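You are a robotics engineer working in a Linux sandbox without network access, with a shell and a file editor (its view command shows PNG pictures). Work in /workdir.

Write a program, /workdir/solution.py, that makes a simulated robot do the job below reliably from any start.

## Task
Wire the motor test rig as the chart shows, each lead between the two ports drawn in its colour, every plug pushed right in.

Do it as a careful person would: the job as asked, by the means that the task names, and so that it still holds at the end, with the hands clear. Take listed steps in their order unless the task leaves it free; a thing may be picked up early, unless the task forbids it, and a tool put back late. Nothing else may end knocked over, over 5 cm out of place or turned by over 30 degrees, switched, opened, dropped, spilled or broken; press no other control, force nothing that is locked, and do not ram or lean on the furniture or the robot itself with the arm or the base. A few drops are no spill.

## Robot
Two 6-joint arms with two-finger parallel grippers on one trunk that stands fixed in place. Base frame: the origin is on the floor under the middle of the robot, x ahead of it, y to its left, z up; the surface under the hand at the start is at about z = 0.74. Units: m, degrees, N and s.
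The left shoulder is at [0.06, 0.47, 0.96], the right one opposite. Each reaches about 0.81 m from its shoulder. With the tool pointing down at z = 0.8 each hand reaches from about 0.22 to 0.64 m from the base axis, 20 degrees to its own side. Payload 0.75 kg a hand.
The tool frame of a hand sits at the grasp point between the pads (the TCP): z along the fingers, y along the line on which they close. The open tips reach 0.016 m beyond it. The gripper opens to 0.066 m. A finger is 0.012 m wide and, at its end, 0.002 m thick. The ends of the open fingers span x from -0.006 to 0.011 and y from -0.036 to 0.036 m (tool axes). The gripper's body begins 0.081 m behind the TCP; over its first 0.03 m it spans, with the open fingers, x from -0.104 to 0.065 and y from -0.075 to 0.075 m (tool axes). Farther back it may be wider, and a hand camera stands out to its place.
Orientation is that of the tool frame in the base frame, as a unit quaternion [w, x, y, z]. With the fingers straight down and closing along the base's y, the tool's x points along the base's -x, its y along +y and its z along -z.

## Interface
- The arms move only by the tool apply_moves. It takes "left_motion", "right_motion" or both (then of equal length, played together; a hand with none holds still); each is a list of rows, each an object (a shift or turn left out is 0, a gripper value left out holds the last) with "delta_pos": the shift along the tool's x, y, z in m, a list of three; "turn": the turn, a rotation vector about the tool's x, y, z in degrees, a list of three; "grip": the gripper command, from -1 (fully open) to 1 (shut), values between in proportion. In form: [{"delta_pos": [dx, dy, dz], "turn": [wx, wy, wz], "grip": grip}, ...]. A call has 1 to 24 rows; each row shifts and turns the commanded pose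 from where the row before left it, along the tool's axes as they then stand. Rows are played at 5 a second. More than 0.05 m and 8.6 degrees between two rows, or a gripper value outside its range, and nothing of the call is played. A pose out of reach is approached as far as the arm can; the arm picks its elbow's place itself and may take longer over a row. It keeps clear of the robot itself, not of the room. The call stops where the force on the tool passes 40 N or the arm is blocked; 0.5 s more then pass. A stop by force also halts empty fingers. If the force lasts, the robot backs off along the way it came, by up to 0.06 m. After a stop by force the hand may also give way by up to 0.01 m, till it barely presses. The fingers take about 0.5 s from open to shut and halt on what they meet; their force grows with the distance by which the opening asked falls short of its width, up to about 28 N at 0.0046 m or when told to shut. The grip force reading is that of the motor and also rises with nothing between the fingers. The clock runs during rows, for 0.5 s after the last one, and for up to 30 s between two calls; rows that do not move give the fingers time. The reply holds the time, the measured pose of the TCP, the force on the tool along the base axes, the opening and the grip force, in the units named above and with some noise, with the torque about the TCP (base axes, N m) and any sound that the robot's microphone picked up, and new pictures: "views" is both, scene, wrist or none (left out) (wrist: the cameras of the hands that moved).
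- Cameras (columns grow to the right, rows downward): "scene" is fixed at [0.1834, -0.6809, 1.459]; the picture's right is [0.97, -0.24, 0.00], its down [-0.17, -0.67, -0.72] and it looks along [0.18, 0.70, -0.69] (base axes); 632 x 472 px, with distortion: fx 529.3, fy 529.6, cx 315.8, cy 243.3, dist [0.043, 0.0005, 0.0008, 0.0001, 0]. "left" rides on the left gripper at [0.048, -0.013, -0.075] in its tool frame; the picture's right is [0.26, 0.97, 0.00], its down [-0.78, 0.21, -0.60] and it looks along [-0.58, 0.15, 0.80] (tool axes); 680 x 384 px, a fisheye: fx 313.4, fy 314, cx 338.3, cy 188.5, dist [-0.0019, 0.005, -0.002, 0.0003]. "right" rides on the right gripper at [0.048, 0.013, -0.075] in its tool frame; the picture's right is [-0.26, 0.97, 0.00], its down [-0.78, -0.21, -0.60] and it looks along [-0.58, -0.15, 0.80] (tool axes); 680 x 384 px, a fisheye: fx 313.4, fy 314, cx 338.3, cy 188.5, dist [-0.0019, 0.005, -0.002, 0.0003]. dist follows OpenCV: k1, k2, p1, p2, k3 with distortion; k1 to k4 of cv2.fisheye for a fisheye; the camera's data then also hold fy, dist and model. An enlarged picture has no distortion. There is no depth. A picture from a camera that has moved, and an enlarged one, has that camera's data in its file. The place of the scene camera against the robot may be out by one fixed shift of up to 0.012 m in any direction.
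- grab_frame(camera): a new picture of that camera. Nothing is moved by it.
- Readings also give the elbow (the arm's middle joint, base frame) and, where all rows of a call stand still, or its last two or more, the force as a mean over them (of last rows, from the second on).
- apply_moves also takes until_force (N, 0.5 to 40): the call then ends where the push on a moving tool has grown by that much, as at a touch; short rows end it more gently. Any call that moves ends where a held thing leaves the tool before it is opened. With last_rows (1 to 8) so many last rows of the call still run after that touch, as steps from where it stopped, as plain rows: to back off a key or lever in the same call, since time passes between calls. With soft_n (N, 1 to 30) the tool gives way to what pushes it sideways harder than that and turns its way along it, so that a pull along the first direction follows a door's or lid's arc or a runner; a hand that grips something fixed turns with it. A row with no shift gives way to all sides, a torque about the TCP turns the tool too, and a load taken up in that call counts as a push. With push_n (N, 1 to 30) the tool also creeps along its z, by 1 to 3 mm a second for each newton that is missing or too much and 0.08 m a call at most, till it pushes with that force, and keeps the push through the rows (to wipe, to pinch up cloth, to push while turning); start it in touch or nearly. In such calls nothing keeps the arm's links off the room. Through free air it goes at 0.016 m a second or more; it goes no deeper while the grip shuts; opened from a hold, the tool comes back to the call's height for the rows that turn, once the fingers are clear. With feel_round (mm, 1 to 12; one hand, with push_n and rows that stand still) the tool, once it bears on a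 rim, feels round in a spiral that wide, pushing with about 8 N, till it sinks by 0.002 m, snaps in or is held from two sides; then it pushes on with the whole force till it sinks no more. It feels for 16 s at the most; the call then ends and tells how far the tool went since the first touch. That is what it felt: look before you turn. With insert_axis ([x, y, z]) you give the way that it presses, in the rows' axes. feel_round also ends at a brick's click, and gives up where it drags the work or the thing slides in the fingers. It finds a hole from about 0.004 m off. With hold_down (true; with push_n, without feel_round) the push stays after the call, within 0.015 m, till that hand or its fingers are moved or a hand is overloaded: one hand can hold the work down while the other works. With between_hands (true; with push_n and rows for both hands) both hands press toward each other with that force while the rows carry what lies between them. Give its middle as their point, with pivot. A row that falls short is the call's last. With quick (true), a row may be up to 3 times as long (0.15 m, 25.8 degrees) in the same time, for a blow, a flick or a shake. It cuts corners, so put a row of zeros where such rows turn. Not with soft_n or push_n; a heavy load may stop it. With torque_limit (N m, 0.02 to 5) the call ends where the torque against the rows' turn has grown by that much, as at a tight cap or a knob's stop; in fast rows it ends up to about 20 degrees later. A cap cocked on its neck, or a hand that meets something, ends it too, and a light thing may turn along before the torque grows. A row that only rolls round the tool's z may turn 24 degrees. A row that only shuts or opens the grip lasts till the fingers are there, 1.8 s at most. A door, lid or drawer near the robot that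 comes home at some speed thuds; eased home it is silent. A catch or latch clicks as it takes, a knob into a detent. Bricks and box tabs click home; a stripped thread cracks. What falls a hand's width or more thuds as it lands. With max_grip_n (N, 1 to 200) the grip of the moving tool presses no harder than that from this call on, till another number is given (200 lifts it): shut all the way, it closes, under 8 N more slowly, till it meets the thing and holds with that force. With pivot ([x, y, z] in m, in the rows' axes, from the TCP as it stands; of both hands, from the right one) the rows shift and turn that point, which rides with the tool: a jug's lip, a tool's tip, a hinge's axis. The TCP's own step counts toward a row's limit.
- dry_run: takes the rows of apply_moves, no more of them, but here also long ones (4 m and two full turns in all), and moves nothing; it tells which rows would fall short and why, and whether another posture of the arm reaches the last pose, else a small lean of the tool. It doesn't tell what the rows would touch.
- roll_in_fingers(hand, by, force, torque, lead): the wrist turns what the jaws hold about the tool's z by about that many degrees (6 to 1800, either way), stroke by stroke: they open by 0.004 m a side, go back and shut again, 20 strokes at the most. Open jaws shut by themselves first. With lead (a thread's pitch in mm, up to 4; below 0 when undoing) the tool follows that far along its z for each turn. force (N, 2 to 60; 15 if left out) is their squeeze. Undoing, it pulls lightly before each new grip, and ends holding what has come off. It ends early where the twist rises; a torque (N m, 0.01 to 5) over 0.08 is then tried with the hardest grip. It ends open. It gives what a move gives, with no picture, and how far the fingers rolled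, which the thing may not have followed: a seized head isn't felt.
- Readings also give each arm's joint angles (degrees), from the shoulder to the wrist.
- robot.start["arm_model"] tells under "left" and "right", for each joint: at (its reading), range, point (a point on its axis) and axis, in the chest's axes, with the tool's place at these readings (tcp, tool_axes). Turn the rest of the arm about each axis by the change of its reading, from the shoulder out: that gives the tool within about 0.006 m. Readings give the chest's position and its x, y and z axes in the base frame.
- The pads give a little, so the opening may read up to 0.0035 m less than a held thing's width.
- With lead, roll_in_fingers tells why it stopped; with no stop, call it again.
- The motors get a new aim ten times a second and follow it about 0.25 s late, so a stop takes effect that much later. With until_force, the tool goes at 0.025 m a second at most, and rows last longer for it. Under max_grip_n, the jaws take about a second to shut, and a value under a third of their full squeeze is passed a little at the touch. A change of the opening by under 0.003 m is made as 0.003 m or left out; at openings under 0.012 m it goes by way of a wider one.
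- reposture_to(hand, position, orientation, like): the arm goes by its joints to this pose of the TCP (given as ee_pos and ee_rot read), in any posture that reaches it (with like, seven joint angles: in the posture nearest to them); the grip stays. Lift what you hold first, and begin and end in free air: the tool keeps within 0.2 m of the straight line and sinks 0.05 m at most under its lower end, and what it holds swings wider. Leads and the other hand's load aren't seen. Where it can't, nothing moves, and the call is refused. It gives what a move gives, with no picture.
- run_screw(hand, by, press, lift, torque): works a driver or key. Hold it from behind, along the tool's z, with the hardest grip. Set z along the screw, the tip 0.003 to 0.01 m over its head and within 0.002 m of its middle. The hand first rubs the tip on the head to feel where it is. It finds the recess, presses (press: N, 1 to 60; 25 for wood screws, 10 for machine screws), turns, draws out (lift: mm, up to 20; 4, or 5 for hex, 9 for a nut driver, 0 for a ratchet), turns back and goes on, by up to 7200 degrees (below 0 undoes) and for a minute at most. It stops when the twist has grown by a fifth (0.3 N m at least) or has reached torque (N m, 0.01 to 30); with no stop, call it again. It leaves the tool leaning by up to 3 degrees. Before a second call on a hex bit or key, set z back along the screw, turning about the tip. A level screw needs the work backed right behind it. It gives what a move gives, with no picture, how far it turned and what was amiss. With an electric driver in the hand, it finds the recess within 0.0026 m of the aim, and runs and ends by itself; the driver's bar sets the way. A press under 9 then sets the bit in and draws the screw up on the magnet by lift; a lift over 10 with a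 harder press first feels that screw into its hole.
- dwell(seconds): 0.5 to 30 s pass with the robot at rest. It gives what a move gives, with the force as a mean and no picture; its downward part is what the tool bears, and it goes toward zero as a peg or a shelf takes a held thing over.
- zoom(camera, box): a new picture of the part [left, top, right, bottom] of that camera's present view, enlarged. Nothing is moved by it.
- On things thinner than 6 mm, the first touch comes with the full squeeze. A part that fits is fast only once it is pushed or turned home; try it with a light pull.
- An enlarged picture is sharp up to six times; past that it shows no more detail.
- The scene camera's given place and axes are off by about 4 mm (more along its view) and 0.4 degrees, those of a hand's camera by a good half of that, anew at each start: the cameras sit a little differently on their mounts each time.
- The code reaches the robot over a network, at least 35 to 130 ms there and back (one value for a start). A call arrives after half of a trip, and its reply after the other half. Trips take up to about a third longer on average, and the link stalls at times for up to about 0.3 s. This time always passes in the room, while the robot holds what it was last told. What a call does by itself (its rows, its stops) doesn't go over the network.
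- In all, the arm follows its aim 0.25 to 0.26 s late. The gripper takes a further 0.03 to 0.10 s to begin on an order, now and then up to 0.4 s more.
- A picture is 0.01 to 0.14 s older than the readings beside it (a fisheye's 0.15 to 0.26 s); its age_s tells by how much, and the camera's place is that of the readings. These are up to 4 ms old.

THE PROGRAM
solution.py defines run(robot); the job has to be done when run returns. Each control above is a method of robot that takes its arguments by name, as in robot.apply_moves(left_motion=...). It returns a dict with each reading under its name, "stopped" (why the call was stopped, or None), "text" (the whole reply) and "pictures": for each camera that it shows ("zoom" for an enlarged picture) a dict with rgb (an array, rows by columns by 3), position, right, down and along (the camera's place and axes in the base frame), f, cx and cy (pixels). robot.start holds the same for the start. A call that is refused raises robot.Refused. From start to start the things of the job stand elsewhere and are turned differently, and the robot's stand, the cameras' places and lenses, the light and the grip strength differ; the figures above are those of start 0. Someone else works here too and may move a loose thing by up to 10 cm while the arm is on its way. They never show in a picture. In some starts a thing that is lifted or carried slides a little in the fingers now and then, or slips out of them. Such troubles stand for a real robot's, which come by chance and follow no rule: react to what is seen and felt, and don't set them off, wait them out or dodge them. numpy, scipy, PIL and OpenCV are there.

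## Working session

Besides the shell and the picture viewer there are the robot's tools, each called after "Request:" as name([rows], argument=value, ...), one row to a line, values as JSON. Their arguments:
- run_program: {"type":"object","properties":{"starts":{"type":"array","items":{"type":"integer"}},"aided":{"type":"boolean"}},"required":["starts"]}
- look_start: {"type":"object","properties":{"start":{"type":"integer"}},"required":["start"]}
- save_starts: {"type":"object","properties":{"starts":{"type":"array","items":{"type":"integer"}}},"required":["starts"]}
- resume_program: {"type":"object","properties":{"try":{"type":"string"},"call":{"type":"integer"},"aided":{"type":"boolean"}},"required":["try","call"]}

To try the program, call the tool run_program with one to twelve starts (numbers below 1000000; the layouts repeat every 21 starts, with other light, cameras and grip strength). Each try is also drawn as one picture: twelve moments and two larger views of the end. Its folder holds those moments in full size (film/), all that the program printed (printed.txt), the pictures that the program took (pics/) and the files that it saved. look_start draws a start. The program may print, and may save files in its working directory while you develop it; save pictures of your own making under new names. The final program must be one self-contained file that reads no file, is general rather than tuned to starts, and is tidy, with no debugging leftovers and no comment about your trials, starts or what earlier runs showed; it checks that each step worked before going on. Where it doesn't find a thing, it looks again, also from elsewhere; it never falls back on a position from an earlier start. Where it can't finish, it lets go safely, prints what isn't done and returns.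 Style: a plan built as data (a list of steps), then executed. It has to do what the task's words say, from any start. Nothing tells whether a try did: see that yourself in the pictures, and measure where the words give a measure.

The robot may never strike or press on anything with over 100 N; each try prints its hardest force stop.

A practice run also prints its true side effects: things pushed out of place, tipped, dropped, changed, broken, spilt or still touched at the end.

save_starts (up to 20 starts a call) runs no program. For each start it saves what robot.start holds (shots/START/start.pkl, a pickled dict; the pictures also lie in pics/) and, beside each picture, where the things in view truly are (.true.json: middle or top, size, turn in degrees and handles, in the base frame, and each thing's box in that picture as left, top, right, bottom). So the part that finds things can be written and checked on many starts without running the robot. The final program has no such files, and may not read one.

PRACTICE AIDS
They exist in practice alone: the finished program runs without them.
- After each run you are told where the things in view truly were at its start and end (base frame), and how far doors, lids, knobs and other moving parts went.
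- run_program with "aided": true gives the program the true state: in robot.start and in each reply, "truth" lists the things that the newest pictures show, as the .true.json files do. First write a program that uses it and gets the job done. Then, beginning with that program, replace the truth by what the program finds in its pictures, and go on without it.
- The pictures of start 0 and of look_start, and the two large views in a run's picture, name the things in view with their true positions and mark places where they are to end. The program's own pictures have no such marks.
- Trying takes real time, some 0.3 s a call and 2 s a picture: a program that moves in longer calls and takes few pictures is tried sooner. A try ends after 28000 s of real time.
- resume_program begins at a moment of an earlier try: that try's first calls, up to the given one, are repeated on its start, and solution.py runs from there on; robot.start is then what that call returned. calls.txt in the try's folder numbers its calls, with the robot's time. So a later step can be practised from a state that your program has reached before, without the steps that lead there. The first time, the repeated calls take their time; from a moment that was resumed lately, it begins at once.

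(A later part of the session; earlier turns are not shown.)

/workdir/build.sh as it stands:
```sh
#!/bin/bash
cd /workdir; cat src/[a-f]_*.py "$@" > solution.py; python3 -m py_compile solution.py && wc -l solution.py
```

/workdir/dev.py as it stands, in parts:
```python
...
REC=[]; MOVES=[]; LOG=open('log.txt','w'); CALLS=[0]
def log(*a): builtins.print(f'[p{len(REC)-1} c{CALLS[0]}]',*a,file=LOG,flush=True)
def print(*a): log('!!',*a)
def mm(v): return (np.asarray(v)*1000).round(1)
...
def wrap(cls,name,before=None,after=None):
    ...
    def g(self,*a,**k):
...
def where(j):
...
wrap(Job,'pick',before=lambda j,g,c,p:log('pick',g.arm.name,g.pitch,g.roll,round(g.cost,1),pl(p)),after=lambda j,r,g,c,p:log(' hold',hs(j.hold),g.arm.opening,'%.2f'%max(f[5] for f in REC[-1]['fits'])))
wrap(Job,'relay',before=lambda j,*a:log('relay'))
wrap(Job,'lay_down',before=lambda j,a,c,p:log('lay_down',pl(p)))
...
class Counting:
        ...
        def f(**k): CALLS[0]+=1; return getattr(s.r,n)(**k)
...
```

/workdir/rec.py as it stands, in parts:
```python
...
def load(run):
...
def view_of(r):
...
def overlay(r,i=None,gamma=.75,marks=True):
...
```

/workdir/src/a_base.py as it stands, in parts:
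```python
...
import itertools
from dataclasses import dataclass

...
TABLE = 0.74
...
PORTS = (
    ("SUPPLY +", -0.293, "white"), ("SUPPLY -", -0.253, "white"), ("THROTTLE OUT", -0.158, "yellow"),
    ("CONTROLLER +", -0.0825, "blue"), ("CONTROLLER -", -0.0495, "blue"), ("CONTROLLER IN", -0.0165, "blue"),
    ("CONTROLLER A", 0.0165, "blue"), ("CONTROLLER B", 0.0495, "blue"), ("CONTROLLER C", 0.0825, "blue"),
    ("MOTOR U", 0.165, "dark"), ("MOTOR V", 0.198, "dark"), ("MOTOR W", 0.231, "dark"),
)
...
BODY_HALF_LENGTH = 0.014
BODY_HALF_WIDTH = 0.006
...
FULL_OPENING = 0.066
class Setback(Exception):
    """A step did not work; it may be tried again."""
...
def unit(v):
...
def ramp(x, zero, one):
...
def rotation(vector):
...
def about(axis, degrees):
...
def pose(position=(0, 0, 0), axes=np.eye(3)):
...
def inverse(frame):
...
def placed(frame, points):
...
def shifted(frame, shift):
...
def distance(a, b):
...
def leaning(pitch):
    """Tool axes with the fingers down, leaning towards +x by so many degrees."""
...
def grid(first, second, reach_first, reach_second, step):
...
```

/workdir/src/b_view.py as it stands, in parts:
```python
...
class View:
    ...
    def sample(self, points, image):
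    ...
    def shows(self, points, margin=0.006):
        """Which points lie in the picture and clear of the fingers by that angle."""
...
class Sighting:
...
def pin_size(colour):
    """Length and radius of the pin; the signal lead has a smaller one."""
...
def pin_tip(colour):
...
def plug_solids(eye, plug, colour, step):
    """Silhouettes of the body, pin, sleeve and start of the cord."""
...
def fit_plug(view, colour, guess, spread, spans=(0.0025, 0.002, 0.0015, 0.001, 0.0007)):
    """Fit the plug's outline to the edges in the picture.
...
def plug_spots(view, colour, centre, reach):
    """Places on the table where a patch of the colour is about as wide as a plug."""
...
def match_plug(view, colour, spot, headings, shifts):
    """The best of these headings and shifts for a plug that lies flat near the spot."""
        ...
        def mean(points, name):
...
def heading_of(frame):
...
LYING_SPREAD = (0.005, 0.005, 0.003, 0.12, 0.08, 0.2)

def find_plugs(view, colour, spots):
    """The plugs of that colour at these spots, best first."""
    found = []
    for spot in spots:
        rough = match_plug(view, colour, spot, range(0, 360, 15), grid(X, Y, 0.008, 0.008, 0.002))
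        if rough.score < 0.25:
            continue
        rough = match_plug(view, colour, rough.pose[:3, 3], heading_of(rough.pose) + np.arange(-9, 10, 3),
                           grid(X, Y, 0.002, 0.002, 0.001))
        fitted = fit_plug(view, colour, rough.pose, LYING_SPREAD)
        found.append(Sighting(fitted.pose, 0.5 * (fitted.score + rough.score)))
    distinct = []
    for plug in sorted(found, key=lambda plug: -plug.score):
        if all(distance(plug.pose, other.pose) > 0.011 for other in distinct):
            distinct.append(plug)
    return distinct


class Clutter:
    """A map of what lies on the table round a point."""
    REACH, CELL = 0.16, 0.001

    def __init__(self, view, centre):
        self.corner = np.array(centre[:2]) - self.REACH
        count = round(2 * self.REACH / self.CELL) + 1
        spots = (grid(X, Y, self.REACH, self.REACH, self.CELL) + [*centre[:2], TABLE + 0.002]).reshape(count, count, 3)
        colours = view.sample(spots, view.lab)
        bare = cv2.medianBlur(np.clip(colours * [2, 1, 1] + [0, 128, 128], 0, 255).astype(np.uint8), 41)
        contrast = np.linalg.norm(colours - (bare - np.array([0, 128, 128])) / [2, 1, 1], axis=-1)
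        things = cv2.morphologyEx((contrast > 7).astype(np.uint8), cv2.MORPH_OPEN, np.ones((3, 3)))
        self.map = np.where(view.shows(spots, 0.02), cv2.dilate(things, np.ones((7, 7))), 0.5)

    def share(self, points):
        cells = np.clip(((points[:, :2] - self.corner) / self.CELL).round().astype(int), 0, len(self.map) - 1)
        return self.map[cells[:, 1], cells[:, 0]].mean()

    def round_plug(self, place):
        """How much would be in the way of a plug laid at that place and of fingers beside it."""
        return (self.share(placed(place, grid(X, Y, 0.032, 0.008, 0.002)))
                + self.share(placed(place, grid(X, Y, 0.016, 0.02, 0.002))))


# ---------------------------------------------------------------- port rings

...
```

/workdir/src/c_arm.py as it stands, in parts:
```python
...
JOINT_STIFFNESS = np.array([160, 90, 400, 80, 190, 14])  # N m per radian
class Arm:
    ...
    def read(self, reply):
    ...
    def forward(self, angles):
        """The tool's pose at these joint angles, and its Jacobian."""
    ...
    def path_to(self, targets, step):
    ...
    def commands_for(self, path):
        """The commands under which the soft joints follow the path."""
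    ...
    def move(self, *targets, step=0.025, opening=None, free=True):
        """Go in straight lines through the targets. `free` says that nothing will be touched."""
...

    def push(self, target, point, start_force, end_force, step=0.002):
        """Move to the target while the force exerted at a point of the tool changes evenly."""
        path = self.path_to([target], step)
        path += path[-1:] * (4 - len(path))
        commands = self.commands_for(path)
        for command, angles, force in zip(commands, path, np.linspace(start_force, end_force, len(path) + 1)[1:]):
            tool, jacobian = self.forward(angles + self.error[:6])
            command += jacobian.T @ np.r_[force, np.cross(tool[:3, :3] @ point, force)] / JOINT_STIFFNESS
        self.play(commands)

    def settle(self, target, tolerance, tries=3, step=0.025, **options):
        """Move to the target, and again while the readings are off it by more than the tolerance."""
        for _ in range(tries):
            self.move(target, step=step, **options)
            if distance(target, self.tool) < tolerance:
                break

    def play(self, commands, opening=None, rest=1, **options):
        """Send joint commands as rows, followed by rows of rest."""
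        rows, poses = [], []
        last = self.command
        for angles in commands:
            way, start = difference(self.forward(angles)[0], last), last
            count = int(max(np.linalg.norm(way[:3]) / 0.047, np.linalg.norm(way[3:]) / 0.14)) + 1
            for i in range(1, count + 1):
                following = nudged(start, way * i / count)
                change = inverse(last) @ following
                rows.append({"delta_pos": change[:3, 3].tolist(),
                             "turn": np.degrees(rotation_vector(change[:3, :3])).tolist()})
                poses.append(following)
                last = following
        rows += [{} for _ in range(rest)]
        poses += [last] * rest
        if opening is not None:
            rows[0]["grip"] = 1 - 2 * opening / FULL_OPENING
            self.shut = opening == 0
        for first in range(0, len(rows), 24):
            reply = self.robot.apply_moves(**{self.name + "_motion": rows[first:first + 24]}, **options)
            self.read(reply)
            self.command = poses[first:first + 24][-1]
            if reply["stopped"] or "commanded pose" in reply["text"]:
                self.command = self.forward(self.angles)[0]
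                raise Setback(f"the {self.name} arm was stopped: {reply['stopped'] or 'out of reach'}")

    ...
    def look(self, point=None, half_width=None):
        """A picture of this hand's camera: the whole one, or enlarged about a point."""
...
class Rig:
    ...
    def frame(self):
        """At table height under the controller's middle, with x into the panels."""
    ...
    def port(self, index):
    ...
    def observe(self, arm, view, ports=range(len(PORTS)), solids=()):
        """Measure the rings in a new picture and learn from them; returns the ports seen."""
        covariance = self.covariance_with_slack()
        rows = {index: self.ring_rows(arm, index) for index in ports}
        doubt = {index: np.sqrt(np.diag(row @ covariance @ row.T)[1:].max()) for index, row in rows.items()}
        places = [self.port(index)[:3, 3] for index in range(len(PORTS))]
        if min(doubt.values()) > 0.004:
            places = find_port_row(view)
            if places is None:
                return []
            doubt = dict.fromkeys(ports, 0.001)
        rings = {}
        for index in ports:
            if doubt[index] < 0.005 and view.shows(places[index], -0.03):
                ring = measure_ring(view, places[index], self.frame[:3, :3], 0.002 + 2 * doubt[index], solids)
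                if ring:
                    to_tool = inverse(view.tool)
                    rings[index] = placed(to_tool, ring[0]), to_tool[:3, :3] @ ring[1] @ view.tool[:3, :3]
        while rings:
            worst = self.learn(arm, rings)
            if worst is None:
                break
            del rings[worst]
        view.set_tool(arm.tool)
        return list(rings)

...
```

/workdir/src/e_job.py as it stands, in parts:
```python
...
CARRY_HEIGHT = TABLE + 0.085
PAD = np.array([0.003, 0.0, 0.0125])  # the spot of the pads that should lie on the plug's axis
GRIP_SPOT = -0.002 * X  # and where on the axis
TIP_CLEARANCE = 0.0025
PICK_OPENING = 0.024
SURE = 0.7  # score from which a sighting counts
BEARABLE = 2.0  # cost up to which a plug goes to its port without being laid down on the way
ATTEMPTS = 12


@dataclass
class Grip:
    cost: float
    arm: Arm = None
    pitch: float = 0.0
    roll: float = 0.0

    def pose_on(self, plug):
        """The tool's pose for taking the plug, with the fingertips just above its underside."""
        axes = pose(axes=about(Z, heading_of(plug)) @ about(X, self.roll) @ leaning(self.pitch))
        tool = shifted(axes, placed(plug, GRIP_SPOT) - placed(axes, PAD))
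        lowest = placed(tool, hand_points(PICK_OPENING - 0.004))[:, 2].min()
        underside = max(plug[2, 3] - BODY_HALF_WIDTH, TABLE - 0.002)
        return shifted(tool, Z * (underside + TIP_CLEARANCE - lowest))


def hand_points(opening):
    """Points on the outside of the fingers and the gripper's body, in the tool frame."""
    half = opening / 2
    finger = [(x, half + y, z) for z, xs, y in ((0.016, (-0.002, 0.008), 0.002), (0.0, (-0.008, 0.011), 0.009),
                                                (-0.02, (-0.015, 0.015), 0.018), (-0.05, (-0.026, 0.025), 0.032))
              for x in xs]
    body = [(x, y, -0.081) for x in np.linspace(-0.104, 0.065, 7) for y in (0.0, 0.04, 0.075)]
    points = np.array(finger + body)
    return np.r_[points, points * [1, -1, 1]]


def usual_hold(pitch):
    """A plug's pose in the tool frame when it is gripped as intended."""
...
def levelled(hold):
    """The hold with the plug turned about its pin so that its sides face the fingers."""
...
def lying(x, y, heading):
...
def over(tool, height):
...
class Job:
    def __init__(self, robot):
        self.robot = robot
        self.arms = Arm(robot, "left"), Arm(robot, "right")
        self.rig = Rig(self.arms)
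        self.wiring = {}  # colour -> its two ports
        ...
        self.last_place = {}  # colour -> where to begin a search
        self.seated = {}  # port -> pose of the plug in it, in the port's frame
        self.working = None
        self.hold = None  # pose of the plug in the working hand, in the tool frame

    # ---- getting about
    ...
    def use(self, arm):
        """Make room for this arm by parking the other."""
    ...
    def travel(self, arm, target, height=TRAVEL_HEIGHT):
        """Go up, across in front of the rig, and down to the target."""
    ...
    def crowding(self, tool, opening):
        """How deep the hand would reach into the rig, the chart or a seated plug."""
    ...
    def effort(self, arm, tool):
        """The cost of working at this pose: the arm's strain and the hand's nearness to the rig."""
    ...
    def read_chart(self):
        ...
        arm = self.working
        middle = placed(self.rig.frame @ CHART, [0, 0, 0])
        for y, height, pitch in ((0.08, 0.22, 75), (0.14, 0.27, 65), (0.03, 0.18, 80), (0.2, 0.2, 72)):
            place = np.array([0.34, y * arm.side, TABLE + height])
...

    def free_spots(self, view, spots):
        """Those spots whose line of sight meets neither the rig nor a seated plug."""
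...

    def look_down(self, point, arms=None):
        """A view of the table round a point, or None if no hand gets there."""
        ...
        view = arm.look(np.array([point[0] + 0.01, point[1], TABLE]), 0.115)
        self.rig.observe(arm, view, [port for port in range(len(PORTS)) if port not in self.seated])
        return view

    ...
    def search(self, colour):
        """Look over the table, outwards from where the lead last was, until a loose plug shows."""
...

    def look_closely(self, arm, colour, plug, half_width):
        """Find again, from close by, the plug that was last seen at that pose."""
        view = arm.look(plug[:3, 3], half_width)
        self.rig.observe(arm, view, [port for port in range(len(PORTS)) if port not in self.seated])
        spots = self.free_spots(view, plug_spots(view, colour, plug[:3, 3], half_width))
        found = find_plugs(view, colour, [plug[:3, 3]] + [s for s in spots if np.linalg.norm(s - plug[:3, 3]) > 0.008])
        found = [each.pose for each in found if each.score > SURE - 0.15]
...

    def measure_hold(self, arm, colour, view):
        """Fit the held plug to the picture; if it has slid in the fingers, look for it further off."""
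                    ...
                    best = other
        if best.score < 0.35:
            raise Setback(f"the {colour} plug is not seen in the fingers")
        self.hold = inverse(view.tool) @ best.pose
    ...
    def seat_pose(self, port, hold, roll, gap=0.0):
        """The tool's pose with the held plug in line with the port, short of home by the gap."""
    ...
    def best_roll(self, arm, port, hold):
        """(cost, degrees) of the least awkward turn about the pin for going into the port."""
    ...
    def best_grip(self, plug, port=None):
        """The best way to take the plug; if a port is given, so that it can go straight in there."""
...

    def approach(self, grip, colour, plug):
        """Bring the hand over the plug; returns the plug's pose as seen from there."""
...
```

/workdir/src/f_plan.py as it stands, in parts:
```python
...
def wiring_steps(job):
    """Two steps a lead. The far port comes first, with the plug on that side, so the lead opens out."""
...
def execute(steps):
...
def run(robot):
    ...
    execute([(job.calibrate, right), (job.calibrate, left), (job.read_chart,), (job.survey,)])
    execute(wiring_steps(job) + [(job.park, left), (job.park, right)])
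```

View /workdir/v/a.png

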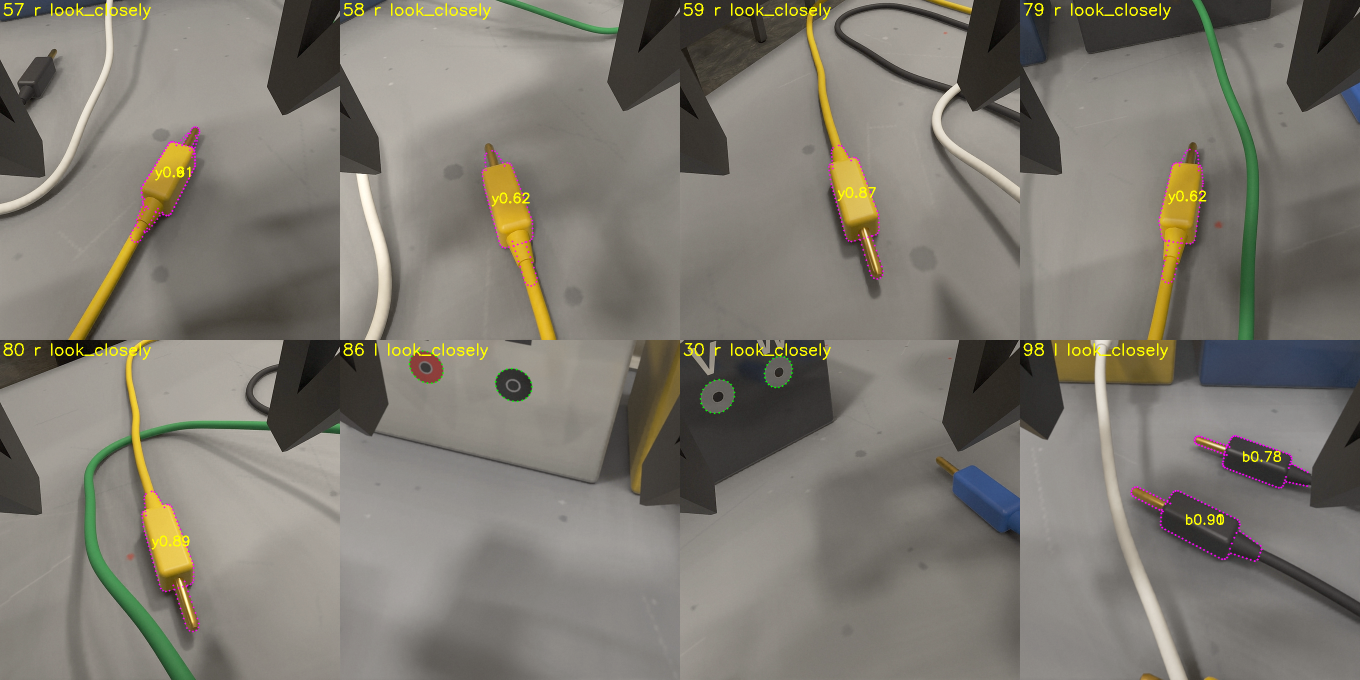

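```bash
cd /workdir && sed -n '262,268p' runs/010_start0/log.txt | cut -c1-150; cat > t.py <<'E'
from rec import *
st,R,M=load('010_start0'); st3,R3,M3=load('010_start3')
ims=[cv2.resize(overlay(R[i],i),None,fx=.5,fy=.5,interpolation=cv2.INTER_AREA) for i in (191,192,193,197)]
a=np.hstack(ims); b=np.hstack([overlay(R[10],10),overlay(R3[10],10)])
cv2.imwrite('v/a.png',np.vstack([a,b]))
for i in (191,192,193): print(i,[(np.round(f[4][:3,3]*1000,1),round(f[5],2)) for f in R[i]['fits']][:3], R[i]['tool'][:3,3])
E
python3 t.py
```

```text
[p189 c654]   push 27 tip [18.3  1.5  0.1] rot [-0.3  0.4  0.2] F [-27.   5.  -5.] snap
[p189 c655]   push 0 tip [18.2  0.6 -0.3] rot [-0.5  0.5  0.3] F [-5.  6.  5.] 
[p189 c658] === connect red 0
[p189 c658] search red
[p190 c660] found [371.6 252.  744.9] 67;
[p190 c660] pick left 20 0 0.0 [371.6 252.  744.9] 67
[p193 c671]  hold [ 4.5  0.2 23.3] [ 0.9 19.5  2.4] 0.0109 0.84
191 [(array([370.7, 252.4, 742.1]), np.float64(0.77))] [0.3668 0.2386 0.811 ]
192 [(array([371.1, 253.2, 742.5]), np.float64(0.73))] [0.3706 0.2476 0.7692]
193 [(array([373.9, 251.3, 758. ]), np.float64(0.84))] [0.3725 0.2481 0.7815]
```

View /workdir/v/a.png

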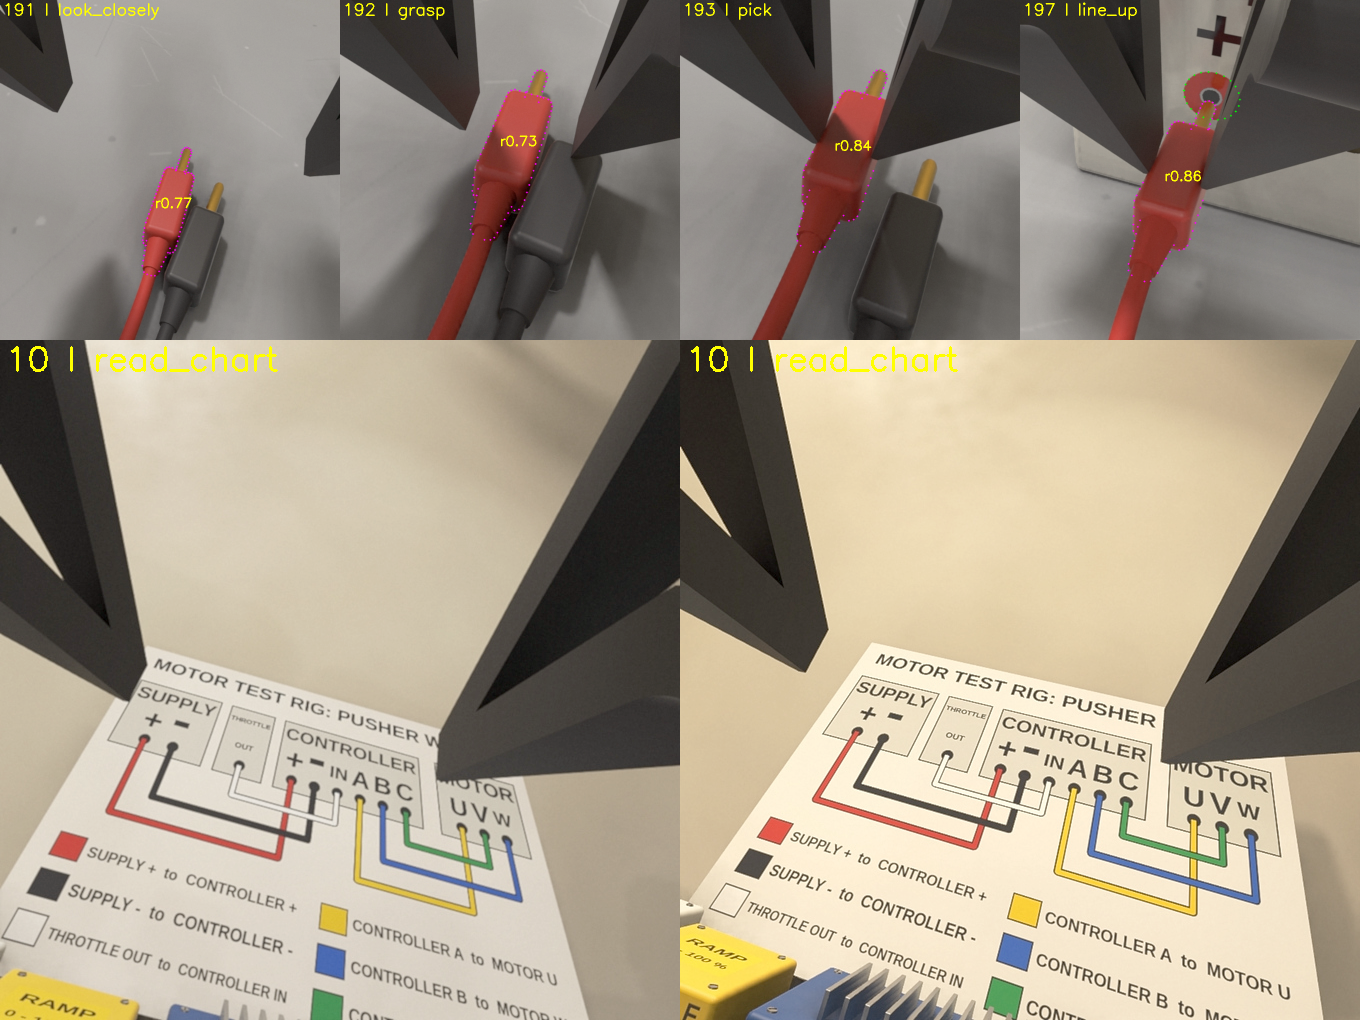

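```bash
cd /workdir && cat > t.py <<'E'
from rec import *
from scipy.optimize import least_squares
# chart points (display coords in the rotated picture): first dot, last dot, red corners, blue right corner
P={'010_start0':[(144.5,738.5),(507,840.5),(109.5,810),(279,858),(518,900),(358,880)],'010_start3':[(857,730.5),(1250.5,833),(816,798),(974,847),(1256,901),(1060,885)]}
V={};
for k,(r,off) in enumerate((('010_start0',0),('010_start3',680))):
    st,R,M=load(r); v=view_of(R[10]); rig=R[9]['rig']; u=679-(np.array(P[r])-[off,340]); d=np.c_[(u-v.middle)/v.focal,np.ones(6)]@v.axes.T
    V[r]=(placed(inverse(rig),v.eye),unit(d@rig[:3,:3]),v,rig)
(e0,d0,_,_),(e1,d1,_,_)=V.values()
for a,b in zip(d0,d1):
    t=np.linalg.lstsq(np.c_[a,-b],e1-e0,rcond=None)[0]; print((e0+a*t[0]).round(3),(e1+b*t[1]).round(3))
print(e0,e1)
E
python3 t.py
```

```text
[0.211 0.193 0.227] [0.212 0.193 0.226]
[ 0.209 -0.144  0.225] [ 0.209 -0.144  0.226]
[0.181 0.195 0.166] [0.181 0.195 0.164]
[0.176 0.057 0.165] [0.176 0.057 0.163]
[ 0.19  -0.147  0.18 ] [ 0.19  -0.147  0.181]
[ 0.186 -0.01   0.163] [ 0.185 -0.011  0.155]
[-0.2259  0.1111  0.1932] [-0.273  -0.0138  0.1954]
```

```bash
cd /workdir && cat > src/d_chart.py <<'E'
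# ---------------------------------------------------------------- the chart

CHART = pose([0.2, 0.025, 0.2], about(Y, 25))  # roughly, in the rig's frame, with x into the board
INKS = {"red": (0.9, 0.33, 0.3), "black": (0.27, 0.27, 0.28), "white": (0.92, 0.92, 0.92),
        "yellow": (0.97, 0.83, 0.3), "green": (0.3, 0.62, 0.38), "blue": (0.33, 0.47, 0.78)}


def wiring_on_chart(view, board):
    """The two ports of each colour, or None.

    The chart has a row of dots, one for each port from left to right, and from each a
    line in its lead's colour runs down. The board is sampled at a millimetre a pixel.
    """
    width, height = 521, 301
    points = placed(board, grid(-Y, -Z, (width - 1) / 2000, (height - 1) / 2000, 0.001)).reshape(height, width, 3)
    flat = view.sample(points, view.smooth)
    paper = cv2.blur(cv2.dilate(flat, np.ones((21, 21))), (21, 21))
    ink = flat / (paper + 1)
    light = cv2.GaussianBlur(ink.max(-1), (0, 0), 1.2)
    around = np.minimum.reduce([np.roll(light, 9, 1), np.roll(light, -9, 1), np.roll(light, 7, 0)])
    dots = cv2.GaussianBlur(around - light, (0, 0), 1.2)
    below = cv2.blur(np.roll(ink, -12, 0), (3, 5))
    names = np.linalg.norm(below[:, :, None] - np.array(list(INKS.values())), axis=-1).argmin(-1)
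    columns, votes = np.arange(width), Counter()
    for level, slope in itertools.product(range(30, height - 30), np.arange(-0.1, 0.101, 0.005)):
        rows = (level + slope * (columns - width // 2)).round().astype(int)
        profile = dots[rows, columns]
        peaks = np.flatnonzero((profile > 0.2) & (profile == cv2.dilate(profile, np.ones((21, 1))).ravel()))
        lines = names[rows[peaks], peaks]
        if (np.bincount(lines, minlength=len(INKS)) == 2).all():
            votes[tuple(lines)] += 1
    if not votes or max(votes.values()) < max(4, 0.8 * sum(votes.values())):
        return None
    lines = np.array(max(votes, key=votes.get))
    return {colour: tuple(np.flatnonzero(lines == i).tolist()) for i, colour in enumerate(INKS)}

E
sed -i 's/^from dataclasses import dataclass/from collections import Counter\nfrom dataclasses import dataclass/' src/a_base.py
cat > t.py <<'E'
from rec import *
src=open('src/d_chart.py').read().replace("    if not votes","    print(votes.values()); globals().update(D=dots,I=ink,B=below)\n    if not votes"); exec(src)
for r in ('010_start0','010_start3'):
    st,R,M=load(r); v=view_of(R[10]); rig=R[9]['rig']
    for d in ([0,0,0],[.04,.02,0],[-.05,-.03,.02]):
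        t=time.time(); print(wiring_on_chart(v,shifted(rig@CHART,d)),time.time()-t)
    wiring_on_chart(v,rig@CHART)
    cv2.imwrite('v/a.png',np.hstack([np.clip(I[:,:,::-1]*255,0,255),np.dstack([np.clip(D*500,0,255)]*3)]).astype(np.uint8))
E
python3 t.py
```

```text
dict_values([18])
{'red': (0, 3), 'black': (1, 4), 'white': (2, 5), 'yellow': (6, 9), 'green': (8, 10), 'blue': (7, 11)} 0.40885043144226074
dict_values([17])
{'red': (0, 3), 'black': (1, 4), 'white': (2, 5), 'yellow': (6, 9), 'green': (8, 10), 'blue': (7, 11)} 0.3723025321960449
dict_values([17])
{'red': (0, 3), 'black': (1, 4), 'white': (2, 5), 'yellow': (6, 9), 'green': (8, 10), 'blue': (7, 11)} 0.36946845054626465
dict_values([18])
dict_values([20])
{'red': (0, 3), 'black': (1, 4), 'white': (2, 5), 'yellow': (6, 9), 'green': (8, 10), 'blue': (7, 11)} 0.39974308013916016
dict_values([20])
{'red': (0, 3), 'black': (1, 4), 'white': (2, 5), 'yellow': (6, 9), 'green': (8, 10), 'blue': (7, 11)} 0.366652250289917
dict_values([16])
{'red': (0, 3), 'black': (1, 4), 'white': (2, 5), 'yellow': (6, 9), 'green': (8, 10), 'blue': (7, 11)} 0.399017333984375
dict_values([20])
```

View /workdir/v/a.png

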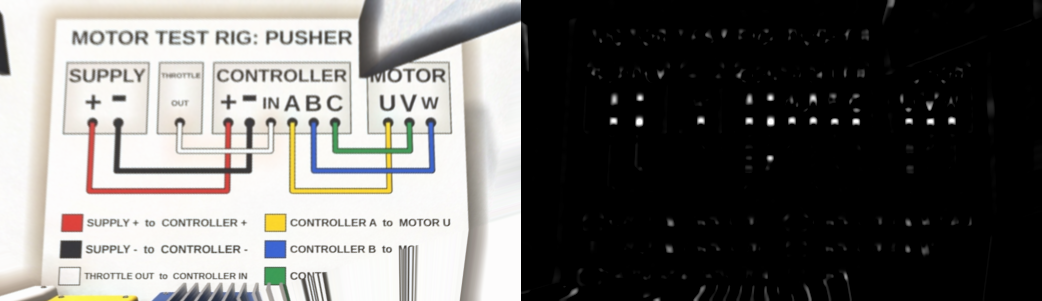

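```bash
cd /workdir && python3 - <<'E'
s=open('src/b_view.py').read()
a=s.index('def find_plugs('); b=s.index('class Clutter:')
s=s[:a]+'''def fit_lying_plug(view, colour, flat):
    """Fit a plug that lies at about that pose, on the table or tilted on a cord."""
    best = fit_plug(view, colour, flat, LYING_SPREAD)
    if 0.3 < best.score < 0.72:
        raised = shifted(flat, (view.eye - flat[:3, 3]) * 0.003 / (view.eye[2] - flat[2, 3]))
        for tilt in (about(Y, 0), about(Y, 13), about(Y, -13), about(X, 25), about(X, -25)):
            other = fit_plug(view, colour, raised @ pose(axes=tilt), LYING_SPREAD)
            if other.score - 0.05 > best.score:
                best = Sighting(other.pose, other.score - 0.05)
    return best


def find_plugs(view, colour, spots):
    """The plugs of that colour at these spots, best first. The outline decides which end is the pin."""
    found = []
    for spot in spots:
        first = match_plug(view, colour, spot, range(0, 360, 15), grid(X, Y, 0.008, 0.008, 0.002))
        for turn in (0, 180) if first.score > 0.25 else ():
            rough = match_plug(view, colour, first.pose[:3, 3], heading_of(first.pose) + turn + np.arange(-9, 10, 3),
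                               grid(X, Y, 0.002, 0.002, 0.001))
            fitted = fit_lying_plug(view, colour, rough.pose)
            found.append(Sighting(fitted.pose, 0.7 * fitted.score + 0.3 * rough.score))
    distinct = []
    for plug in sorted(found, key=lambda plug: -plug.score):
        if all(distance(plug.pose, other.pose) > 0.011 for other in distinct):
            distinct.append(plug)
    return distinct


'''+s[b:]
a=s.index('        self.map = np.where(view.shows(spots, 0.02)'); b=s.index('# ---------------------------------------------------------------- port rings')
s=s[:a]+'''        self.map = np.where(view.shows(spots, 0.02), things, 0.3)

    def share(self, plug, along, across):
        """The covered share of two strips, left and right of a plug's axis, between these bounds."""
        strip = grid(X, Y, np.ptp(along) / 2, np.ptp(across) / 2, 0.0015) + [np.mean(along), np.mean(across), 0]
        points = placed(plug, np.r_[strip, strip * [1, -1, 1]])
        cells = np.clip(((points[:, :2] - self.corner) / self.CELL).round().astype(int), 0, len(self.map) - 1)
        return self.map[cells[:, 1], cells[:, 0]].mean()

    def round_plug(self, place):
        """How much would be in the way of a plug laid at that place and of fingers beside it."""
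        return self.share(place, (-0.03, 0.035), (0, 0.012)) + self.share(place, (-0.018, 0.018), (0, 0.024))


'''+s[b:]
open('src/b_view.py','w').write(s)

s=open('src/c_arm.py').read()
a=s.index('    def push(self'); b=s.index('    def settle(self')
s=s[:a]+'''    def push(self, targets, point, start_force, end_force):
        """Pass through the targets while the force exerted at a point of the tool changes to the end force."""
        path = self.path_to(targets, 0.002 if len(targets) == 1 else 0.01)
        path += path[-1:] * (4 - len(path))
        commands = self.commands_for(path)
        for i, (command, angles) in enumerate(zip(commands, path)):
            force = start_force + (end_force - start_force) * min(1, (i + 1) / 4)
            tool, jacobian = self.forward(angles + self.error[:6])
            command += jacobian.T @ np.r_[force, np.cross(tool[:3, :3] @ point, force)] / JOINT_STIFFNESS
        self.play(commands)

'''+s[b:]
open('src/c_arm.py','w').write(s)

s=open('src/e_job.py').read()
a=s.index('PAD = '); b=s.index('def hand_points')
s=s[:a]+'''PAD = np.array([0.003, 0.0, 0.0125])  # the spot of the pads that should lie on the plug's axis
WORK_OPENING = 0.022
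SURE = 0.7  # score from which a sighting counts
BEARABLE = 2.0  # cost up to which a plug goes to its port without being laid down on the way
ATTEMPTS = 15

# Ways to grip: where along the plug, height of the fingertips over its underside, opening
# on the way down. The later ones get past cords and plugs that lie beside or across it.
STYLES = ((-0.002, 0.0025, 0.024), (-0.007, 0.0025, 0.021), (0.003, 0.0025, 0.021),
          (-0.002, 0.005, 0.019), (-0.009, 0.005, 0.019), (0.006, 0.005, 0.019))


@dataclass
class Grip:
    cost: float
    arm: Arm = None
    pitch: float = 20.0
    roll: float = 0.0
    style: tuple = STYLES[0]

    def pose_on(self, plug):
        """The tool's pose for taking the plug."""
        spot, clearance, opening = self.style
        dip = np.clip(-np.degrees(np.arcsin(plug[2, 0])), -15, 15)
        axes = pose(axes=about(Z, heading_of(plug)) @ about(X, self.roll) @ leaning(self.pitch - dip))
        middle = placed(plug, X * spot)
        tool = shifted(axes, middle - placed(axes, PAD))
        lowest = placed(tool, hand_points(opening - 0.004))[:, 2].min()
        return shifted(tool, Z * (max(middle[2] - BODY_HALF_WIDTH, TABLE - 0.002) + clearance - lowest))


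'''+s[b:]
s=s.replace('PICK_OPENING','WORK_OPENING')
s=s.replace('''        self.working = None
        self.hold = None  # pose of the plug in the working hand, in the tool frame
''','''        self.doubtful = set()  # ports in which there may be a plug that is not right in
        self.working = None
        self.hold = None  # pose of the plug in the working hand, in the tool frame
        self.clutter = None  # round the place from which it was taken
        self.misgrips = Counter()  # how often each style of grip has failed on the present plug
''')
s=s.replace("        self.seated = {}  # port -> pose of the plug in it, in the port's frame\n","        self.seated = set()  # ports whose plug is right in\n")
s=s.replace('(0.08, 0.22, 75), (0.14, 0.27, 65), (0.03, 0.18, 80)','(0.08, 0.22, 79), (0.14, 0.27, 68), (0.03, 0.18, 84)')
s=s.replace('''[port for port in range(len(PORTS)) if port not in self.seated])''','''self.empty_ports())''')
s=s.replace('''    def free_spots(self''','''    def empty_ports(self):
        return sorted(set(range(len(PORTS))) - self.seated - self.doubtful)

    def free_spots(self''')
s=s.replace('''    def look_closely(self, arm, colour, plug, half_width):
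        """Find again, from close by, the plug that was last seen at that pose."""
        view = arm.look(plug[:3, 3], half_width)
        self.rig.observe(arm, view, self.empty_ports())
        spots = self.free_spots(view, plug_spots(view, colour, plug[:3, 3], half_width))
''','''    def look_closely(self, arm, colour, plug):
        """Find again, from close by, the plug that was last seen at that pose."""
        view = arm.look(plug[:3, 3], 0.07)
        self.rig.observe(arm, view, self.empty_ports())
        self.clutter = Clutter(view, plug[:3, 3])
        spots = self.free_spots(view, plug_spots(view, colour, plug[:3, 3], 0.09))
''')
s=s.replace("def measure_hold(self, arm, colour, view):","def measure_hold(self, colour, view, least):").replace("        if best.score < 0.35:\n","        if best.score < least:\n")
a=s.index('    def approach(self')
s=s[:a]+'''    def forget(self, colour, plug):
        self.loose[colour] = [other for other in self.loose[colour] if distance(other, plug) > 0.011]

    def approach(self, grip, colour, plug):
        """Bring the hand over the plug and choose how to grip it; returns its pose as seen from there."""
        self.use(grip.arm)
        self.forget(colour, plug)
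        self.last_place[colour] = plug[:3, 3]
        self.travel(grip.arm, shifted(grip.pose_on(plug), 0.05 * Z - 0.01 * plug[:3, 0]))
        seen = self.look_closely(grip.arm, colour, plug)
        self.forget(colour, seen)
        if distance(seen, plug) > 0.012 or seen[:3, 0] @ plug[:3, 0] < 0.97:
            self.loose[colour].append(seen)
            raise Setback(f"the {colour} plug has moved")

        def drawback(style):
            spot, clearance, opening = style
            covered = self.clutter.share(seen, (spot - 0.007, spot + 0.007), (0.0095, opening / 2 + 0.004))
            crowded = self.crowding(replace(grip, style=style).pose_on(seen), opening) + 0.003
            return (covered * (6 if clearance < 0.004 else 3) + 0.12 * STYLES.index(style) + self.misgrips[style]
                    + max(crowded, 0) / 0.002)

        grip.style = min(STYLES, key=drawback)
        return seen

    def grasp(self, grip, colour, plug):
        """Come down on the plug from just above it and shut the fingers on its body."""
        arm, tool = grip.arm, grip.pose_on(plug)
        arm.move(shifted(tool, 0.028 * Z), step=0.012, opening=grip.style[2])
        arm.move(shifted(tool, 0.011 * Z), step=0.008)
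        between = fit_plug(arm.look(plug[:3, 3], 0.036), colour, plug, (0.003, 0.003, 0.002, 0.1, 0.05, 0.06),
                           (0.004, 0.003, 0.002, 0.001, 0.0007))
        if between.score < 0.4:
            raise Setback(f"the {colour} plug is not between the fingers")
        tool = grip.pose_on(between.pose)
        for _ in range(2):
            arm.move(tool, step=0.005, free=False)
            if distance(tool, arm.tool) < 0.0018:
                break
        arm.grip(0)
        if not 0.0085 < arm.opening < 0.0135:
            raise Setback(f"the fingers closed to {arm.opening * 1000:.1f} mm on the {colour} plug")
        hold = inverse(arm.tool) @ between.pose
        self.hold = pose(hold[:3, 3] * [1, 0, 1], rotation(Y * np.arctan2(hold[2, 0], -hold[0, 0])) @ leaning(0))

    def pick(self, grip, colour, plug):
        """Take the plug off the table, drawing it out backwards if a cord may lie over its pin."""
        arm, plug = grip.arm, self.approach(grip, colour, plug)
        self.misgrips[grip.style] += 1
        self.grasp(grip, colour, plug)
        way = [shifted(arm.tool, 0.004 * Z)]
        if self.clutter.share(plug, (0.004, 0.03), (0.0095, 0.016)) > 0.1:
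            drawn = shifted(way[0], -0.04 * unit(plug[:3, 0] * [1, 1, 0]))
            way += [drawn] if self.effort(arm, drawn) < 2 else []
        arm.move(*way, over(way[-1], TABLE + 0.055), step=0.01)
        self.measure_hold(colour, arm.look(placed(arm.tool, self.hold[:3, 3]), 0.034), 0.55)

    def release(self, arm):
        """Open the fingers and lift the hand clear."""
        arm.grip(max(WORK_OPENING, arm.opening + 0.004))
        self.hold = None
        arm.move(shifted(arm.tool, 0.022 * (Z - arm.tool[:3, 2])), step=0.011)
        arm.grip(FULL_OPENING)

    def lay_down(self, arm, colour, place):
        tool = place @ inverse(levelled(self.hold))
        tool = shifted(tool, Z * max(0, TABLE + 0.002 - placed(tool, hand_points(WORK_OPENING))[:, 2].min()))
        self.travel(arm, shifted(tool, 0.02 * Z), CARRY_HEIGHT)
        arm.move(tool, step=0.006, free=False)
        self.release(arm)
        self.loose[colour].append(place)

    def clear_place(self, clutter, reach, headings, cost_of):
        """The best place for a plug near the middle of a map; `cost_of` rates it for the arms."""
        middle = clutter.corner + clutter.REACH
        places = [lying(*(middle + spot[:2]), heading) for spot in grid(X, Y, *reach, 0.0125) for heading in headings]
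        costs = [12 * clutter.round_plug(place) + 4 * np.linalg.norm(place[:2, 3] - middle)
                 + abs(heading_of(place)) / 90 + 4 * ramp(place[0, 3] - self.rig.state[0], -0.11, -0.05)
                 for place in places]
        best_cost, best = np.inf, None
        for i in np.argsort(costs):
            if costs[i] < best_cost:
                cost = costs[i] + cost_of(places[i])
                if cost < best_cost:
                    best_cost, best = cost, places[i]
        if best is None:
            raise Setback("there is no place to lay the plug down")
        return best

    def relay(self, colour, plug, port):
        """Move the plug to a clear place from which one arm can take it straight to the port."""
        grip = self.best_grip(plug)
        if grip.cost > 8:
            self.forget(colour, plug)
            raise Setback(f"the {colour} plug lies where it cannot be gripped")
        taker = min(self.arms, key=lambda arm: self.best_roll(arm, port, usual_hold(20))[0])
        middle = np.array([self.rig.state[0] - 0.15, 0.0])
        if taker is grip.arm:
            middle[1] = taker.side * np.clip(taker.side * plug[1, 3], 0.08, 0.4)
        swing = pose(axes=about(Z, 25 * np.sign(middle[1] - plug[1, 3])))

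        def cost_of(place):
            sprung = shifted(place @ swing, -0.012 * taker.side * Y)
            return self.effort(grip.arm, grip.pose_on(place)) / 2 + self.effort(taker, Grip(0).pose_on(sprung))

        clutter = Clutter(self.look_down(middle, [grip.arm]), middle)
        place = self.clear_place(clutter, (0.075, 0.0875), (-30, -15, 0, 15, 30), cost_of)
        self.pick(grip, colour, plug)
        self.lay_down(grip.arm, colour, place)

    # ---- plugging in

    def tip_in_port(self, arm, colour, port):
        return placed(inverse(self.rig.port(port)) @ arm.tool @ self.hold, pin_tip(colour))

    def check_hold(self, arm, colour, port):
        """The turn about the pin with which to go in, provided the plug sits well enough for that."""
        cost, roll = self.best_roll(arm, port, self.hold)
        along, height = placed(inverse(self.hold), PAD)[::2]
        if (cost > 4 * BEARABLE or height > 0.0055 or not -0.0115 < along < 0.008
                or self.crowding(self.seat_pose(port, self.hold, roll), 0.011) > -0.001):
            raise Setback(f"the {colour} plug sits badly in the fingers")
        return roll

    def look_at_pin(self, arm, colour, port):
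        """Measure the held plug and the port's ring in one picture; returns whether the ring showed."""
        view = arm.look(placed(arm.tool @ self.hold, 0.008 * X), 0.036)
        self.measure_hold(colour, view, 0.35)
        return self.rig.observe(arm, view, [port], plug_solids(view.eye, view.tool @ self.hold, colour, 0.003))

    def line_up(self, arm, colour, port, roll):
        """Bring the pin's tip to just before the middle of the port, by sight."""
        for gap in (0.014, 0.006) + (0.003,) * 6:
            arm.move(self.seat_pose(port, self.hold, roll, pin_size(colour)[0] + gap), step=0.006)
            seen = self.look_at_pin(arm, colour, port)
            self.check_hold(arm, colour, port)
            if gap < 0.01 and seen and np.linalg.norm(self.tip_in_port(arm, colour, port)[1:]) < 0.0016 - 0.15 * gap:
                return

    def push_home(self, arm, colour, port, roll):
        """Push along the pin, rocking it a little so that it does not bind, until the plug snaps in."""
        axis, tip = self.rig.frame[:3, 0], placed(self.hold, pin_tip(colour))
        pivot, force = self.rig.port(port) @ pose(0.005 * X), 3
        seat = inverse(pivot) @ self.seat_pose(port, self.hold, roll, 0.002)
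        turns = [about(about(X, 45 * i) @ Y, 1.7) for i in range(11)] + [np.eye(3)]
        for harder in (13, 16, 16, 19, 22):
            arm.push([pivot @ pose(axes=turn) @ seat for turn in turns], tip, force * axis, harder * axis)
            force, snapped = harder, "snap" in arm.heard
            if snapped:
                break
        arm.push([arm.tool], tip, force * axis, 0 * axis)
        if not snapped:
            self.look_at_pin(arm, colour, port)
        return snapped or self.tip_in_port(arm, colour, port)[0] > pin_size(colour)[0] - 0.0005

    def plug_in(self, arm, colour, port):
        roll = self.check_hold(arm, colour, port)
        length, axis = pin_size(colour)[0], self.rig.frame[:3, 0]
        self.travel(arm, self.seat_pose(port, self.hold, roll, length + 0.022), CARRY_HEIGHT)
        self.doubtful.add(port)
        for _ in range(3):
            self.line_up(arm, colour, port, roll)
            arm.push([self.seat_pose(port, self.hold, roll, length - 0.008)], placed(self.hold, pin_tip(colour)),
                     0 * axis, 3 * axis)
            if self.tip_in_port(arm, colour, port)[0] > 0.0038 and self.push_home(arm, colour, port, roll):
                return self.release(arm)
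            self.draw_back(arm, colour, port)
        raise Setback(f"the {colour} plug does not go in")

    def draw_back(self, arm, colour, port):
        """Pull the held plug straight out of the port."""
        depth, across, up = self.tip_in_port(arm, colour, port)
        if depth > -0.012 and np.hypot(across, up) < 0.02:
            arm.move(shifted(arm.tool, -self.rig.frame[:3, 0] * (depth + 0.016)), step=0.004, free=False)

    def inspect(self, colour, port):
        """Look at the port from above: the grip for the plug in it and the plug's pose, or None."""
        home = self.rig.port(port) @ pose(-X * BODY_HALF_LENGTH)
        options = [Grip(self.best_roll(arm, port, usual_hold(20))[0] + 0.5 * (arm is not self.working), arm,
                        roll=self.best_roll(arm, port, usual_hold(20))[1]) for arm in self.arms]
        grip = min(options, key=lambda option: option.cost)
        self.use(grip.arm)
        for back in (0.0, 0.02):
            tool = shifted(grip.pose_on(home), 0.04 * Z - (0.012 + back) * X)
            if distance(tool, grip.arm.tool) > 0.018:
                self.travel(grip.arm, tool, CARRY_HEIGHT)
            view = grip.arm.look(home[:3, 3], 0.05)
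            self.rig.observe(grip.arm, view, self.empty_ports())
            home = self.rig.port(port) @ pose(-X * BODY_HALF_LENGTH)
            fits = [fit_plug(view, colour, home @ pose(-X * gap, about(X, roll)), (0.003, 0.0015, 0.0007, 0.2, 0.02, 0.02))
                    for gap in (0, 0.005, 0.01) for roll in (0, 22, -22, 45)]
            best = max(fits, key=lambda fit: fit.score)
            if best.score > 0.5:
                return grip, best.pose
        return None

    def make_sure(self, colour, port):
        """Whether the port has its plug; one that stands out is pushed home first."""
        found = self.inspect(colour, port)
        if found:
            grip, plug = found
            if placed(inverse(self.rig.port(port)), plug[:3, 3])[0] < -BODY_HALF_LENGTH - 0.0025:
                self.grasp(grip, colour, plug)
                if not self.push_home(grip.arm, colour, port, grip.roll):
                    raise Setback(f"the {colour} plug does not go right in")
                self.release(grip.arm)
            self.seated.add(port)
        self.doubtful.discard(port)
        return bool(found)

    def recover(self, colour, port):
        """After a setback, put back what the working hand holds, and lift the hand."""
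        arm = self.working
        if arm.shut:
            self.last_place[colour] = arm.tool[:3, 3]
        if self.hold is not None and arm.opening > 0.002:
            self.draw_back(arm, colour, port)
            hold = inverse(levelled(self.hold))
            headings = np.unique(np.round(np.linspace(0, heading_of(arm.tool @ self.hold), 4) / 15) * 15)
            self.lay_down(arm, colour, self.clear_place(self.clutter, (0.0625, 0.0625), headings,
                                                        lambda place: self.effort(arm, place @ hold)))
        elif arm.opening < FULL_OPENING - 0.004:
            self.release(arm)

    def fetch(self, colour, port, side):
        """Take a loose plug into the port, or one stage towards it."""
        if not self.loose[colour]:
            self.search(colour)
        plug = max(self.loose[colour], key=lambda plug: side * plug[1, 3])
        grip = self.best_grip(plug, port)
        if grip.cost > BEARABLE + min(self.best_roll(arm, port, usual_hold(20))[0] for arm in self.arms):
            self.relay(colour, plug, port)
            self.misgrips.clear()
        else:
            self.pick(grip, colour, plug)
            self.plug_in(grip.arm, colour, port)

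    def connect(self, colour, port, side):
        """See to it that the port has its plug right in: of two loose ones the left if `side` is 1."""
        if port in self.seated:
            self.seated.remove(port)
            self.doubtful.add(port)
        self.misgrips.clear()
        troubled = False
        for _ in range(ATTEMPTS):
            try:
                if troubled:
                    self.recover(colour, port)
                    troubled = False
                if port in self.doubtful and self.make_sure(colour, port):
                    return
                self.fetch(colour, port, side)
            except Setback as setback:
                print(f"{PORTS[port][0]}: {setback}")
                troubled = True
        self.recover(colour, port)
        raise Setback(f"the {colour} plug is not in {PORTS[port][0]}")

'''
open('src/e_job.py','w').write(s)
s=open('src/a_base.py').read().replace('import dataclass\n','import dataclass, replace\n'); open('src/a_base.py','w').write(s)
s=open('src/c_arm.py').read(); a=s.index('    def settle(self'); b=s.index('    def play(self'); s=s[:a]+s[b:]
s=s.replace('''        places = [self.port(index)[:3, 3] for index in range(len(PORTS))]
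        if min(doubt.values()) > 0.004:''','''        places = [self.port(index)[:3, 3] for index in range(len(PORTS))]
        if min(doubt.values(), default=0) > 0.004:''')
open('src/c_arm.py','w').write(s)
s=open('src/f_plan.py').read()
s=s.replace('''    execute(wiring_steps(job) + [(job.park, left), (job.park, right)])''','''    wiring = wiring_steps(job)
    execute(wiring + sorted(wiring, key=lambda step: step[2]) + [(job.park, left), (job.park, right)])''')
open('src/f_plan.py','w').write(s)
s=open('dev.py').read()
s=s.replace("wrap(Job,'relay'","""wrap(Job,'grasp',before=lambda j,g,c,p:log(' style',STYLES.index(g.style)) if g.style!=STYLES[0] else 0)
wrap(Job,'inspect',after=lambda j,r,c,p:log(' inspect',r and mm(placed(inverse(j.rig.port(p)),r[1][:3,3])+X*.014),'%.2f'%max(f[5] for f in REC[-1]['fits'])))
wrap(Job,'relay'""")
open('dev.py','w').write(s)
E
./build.sh dev.py
```

```text
1563 solution.py
```

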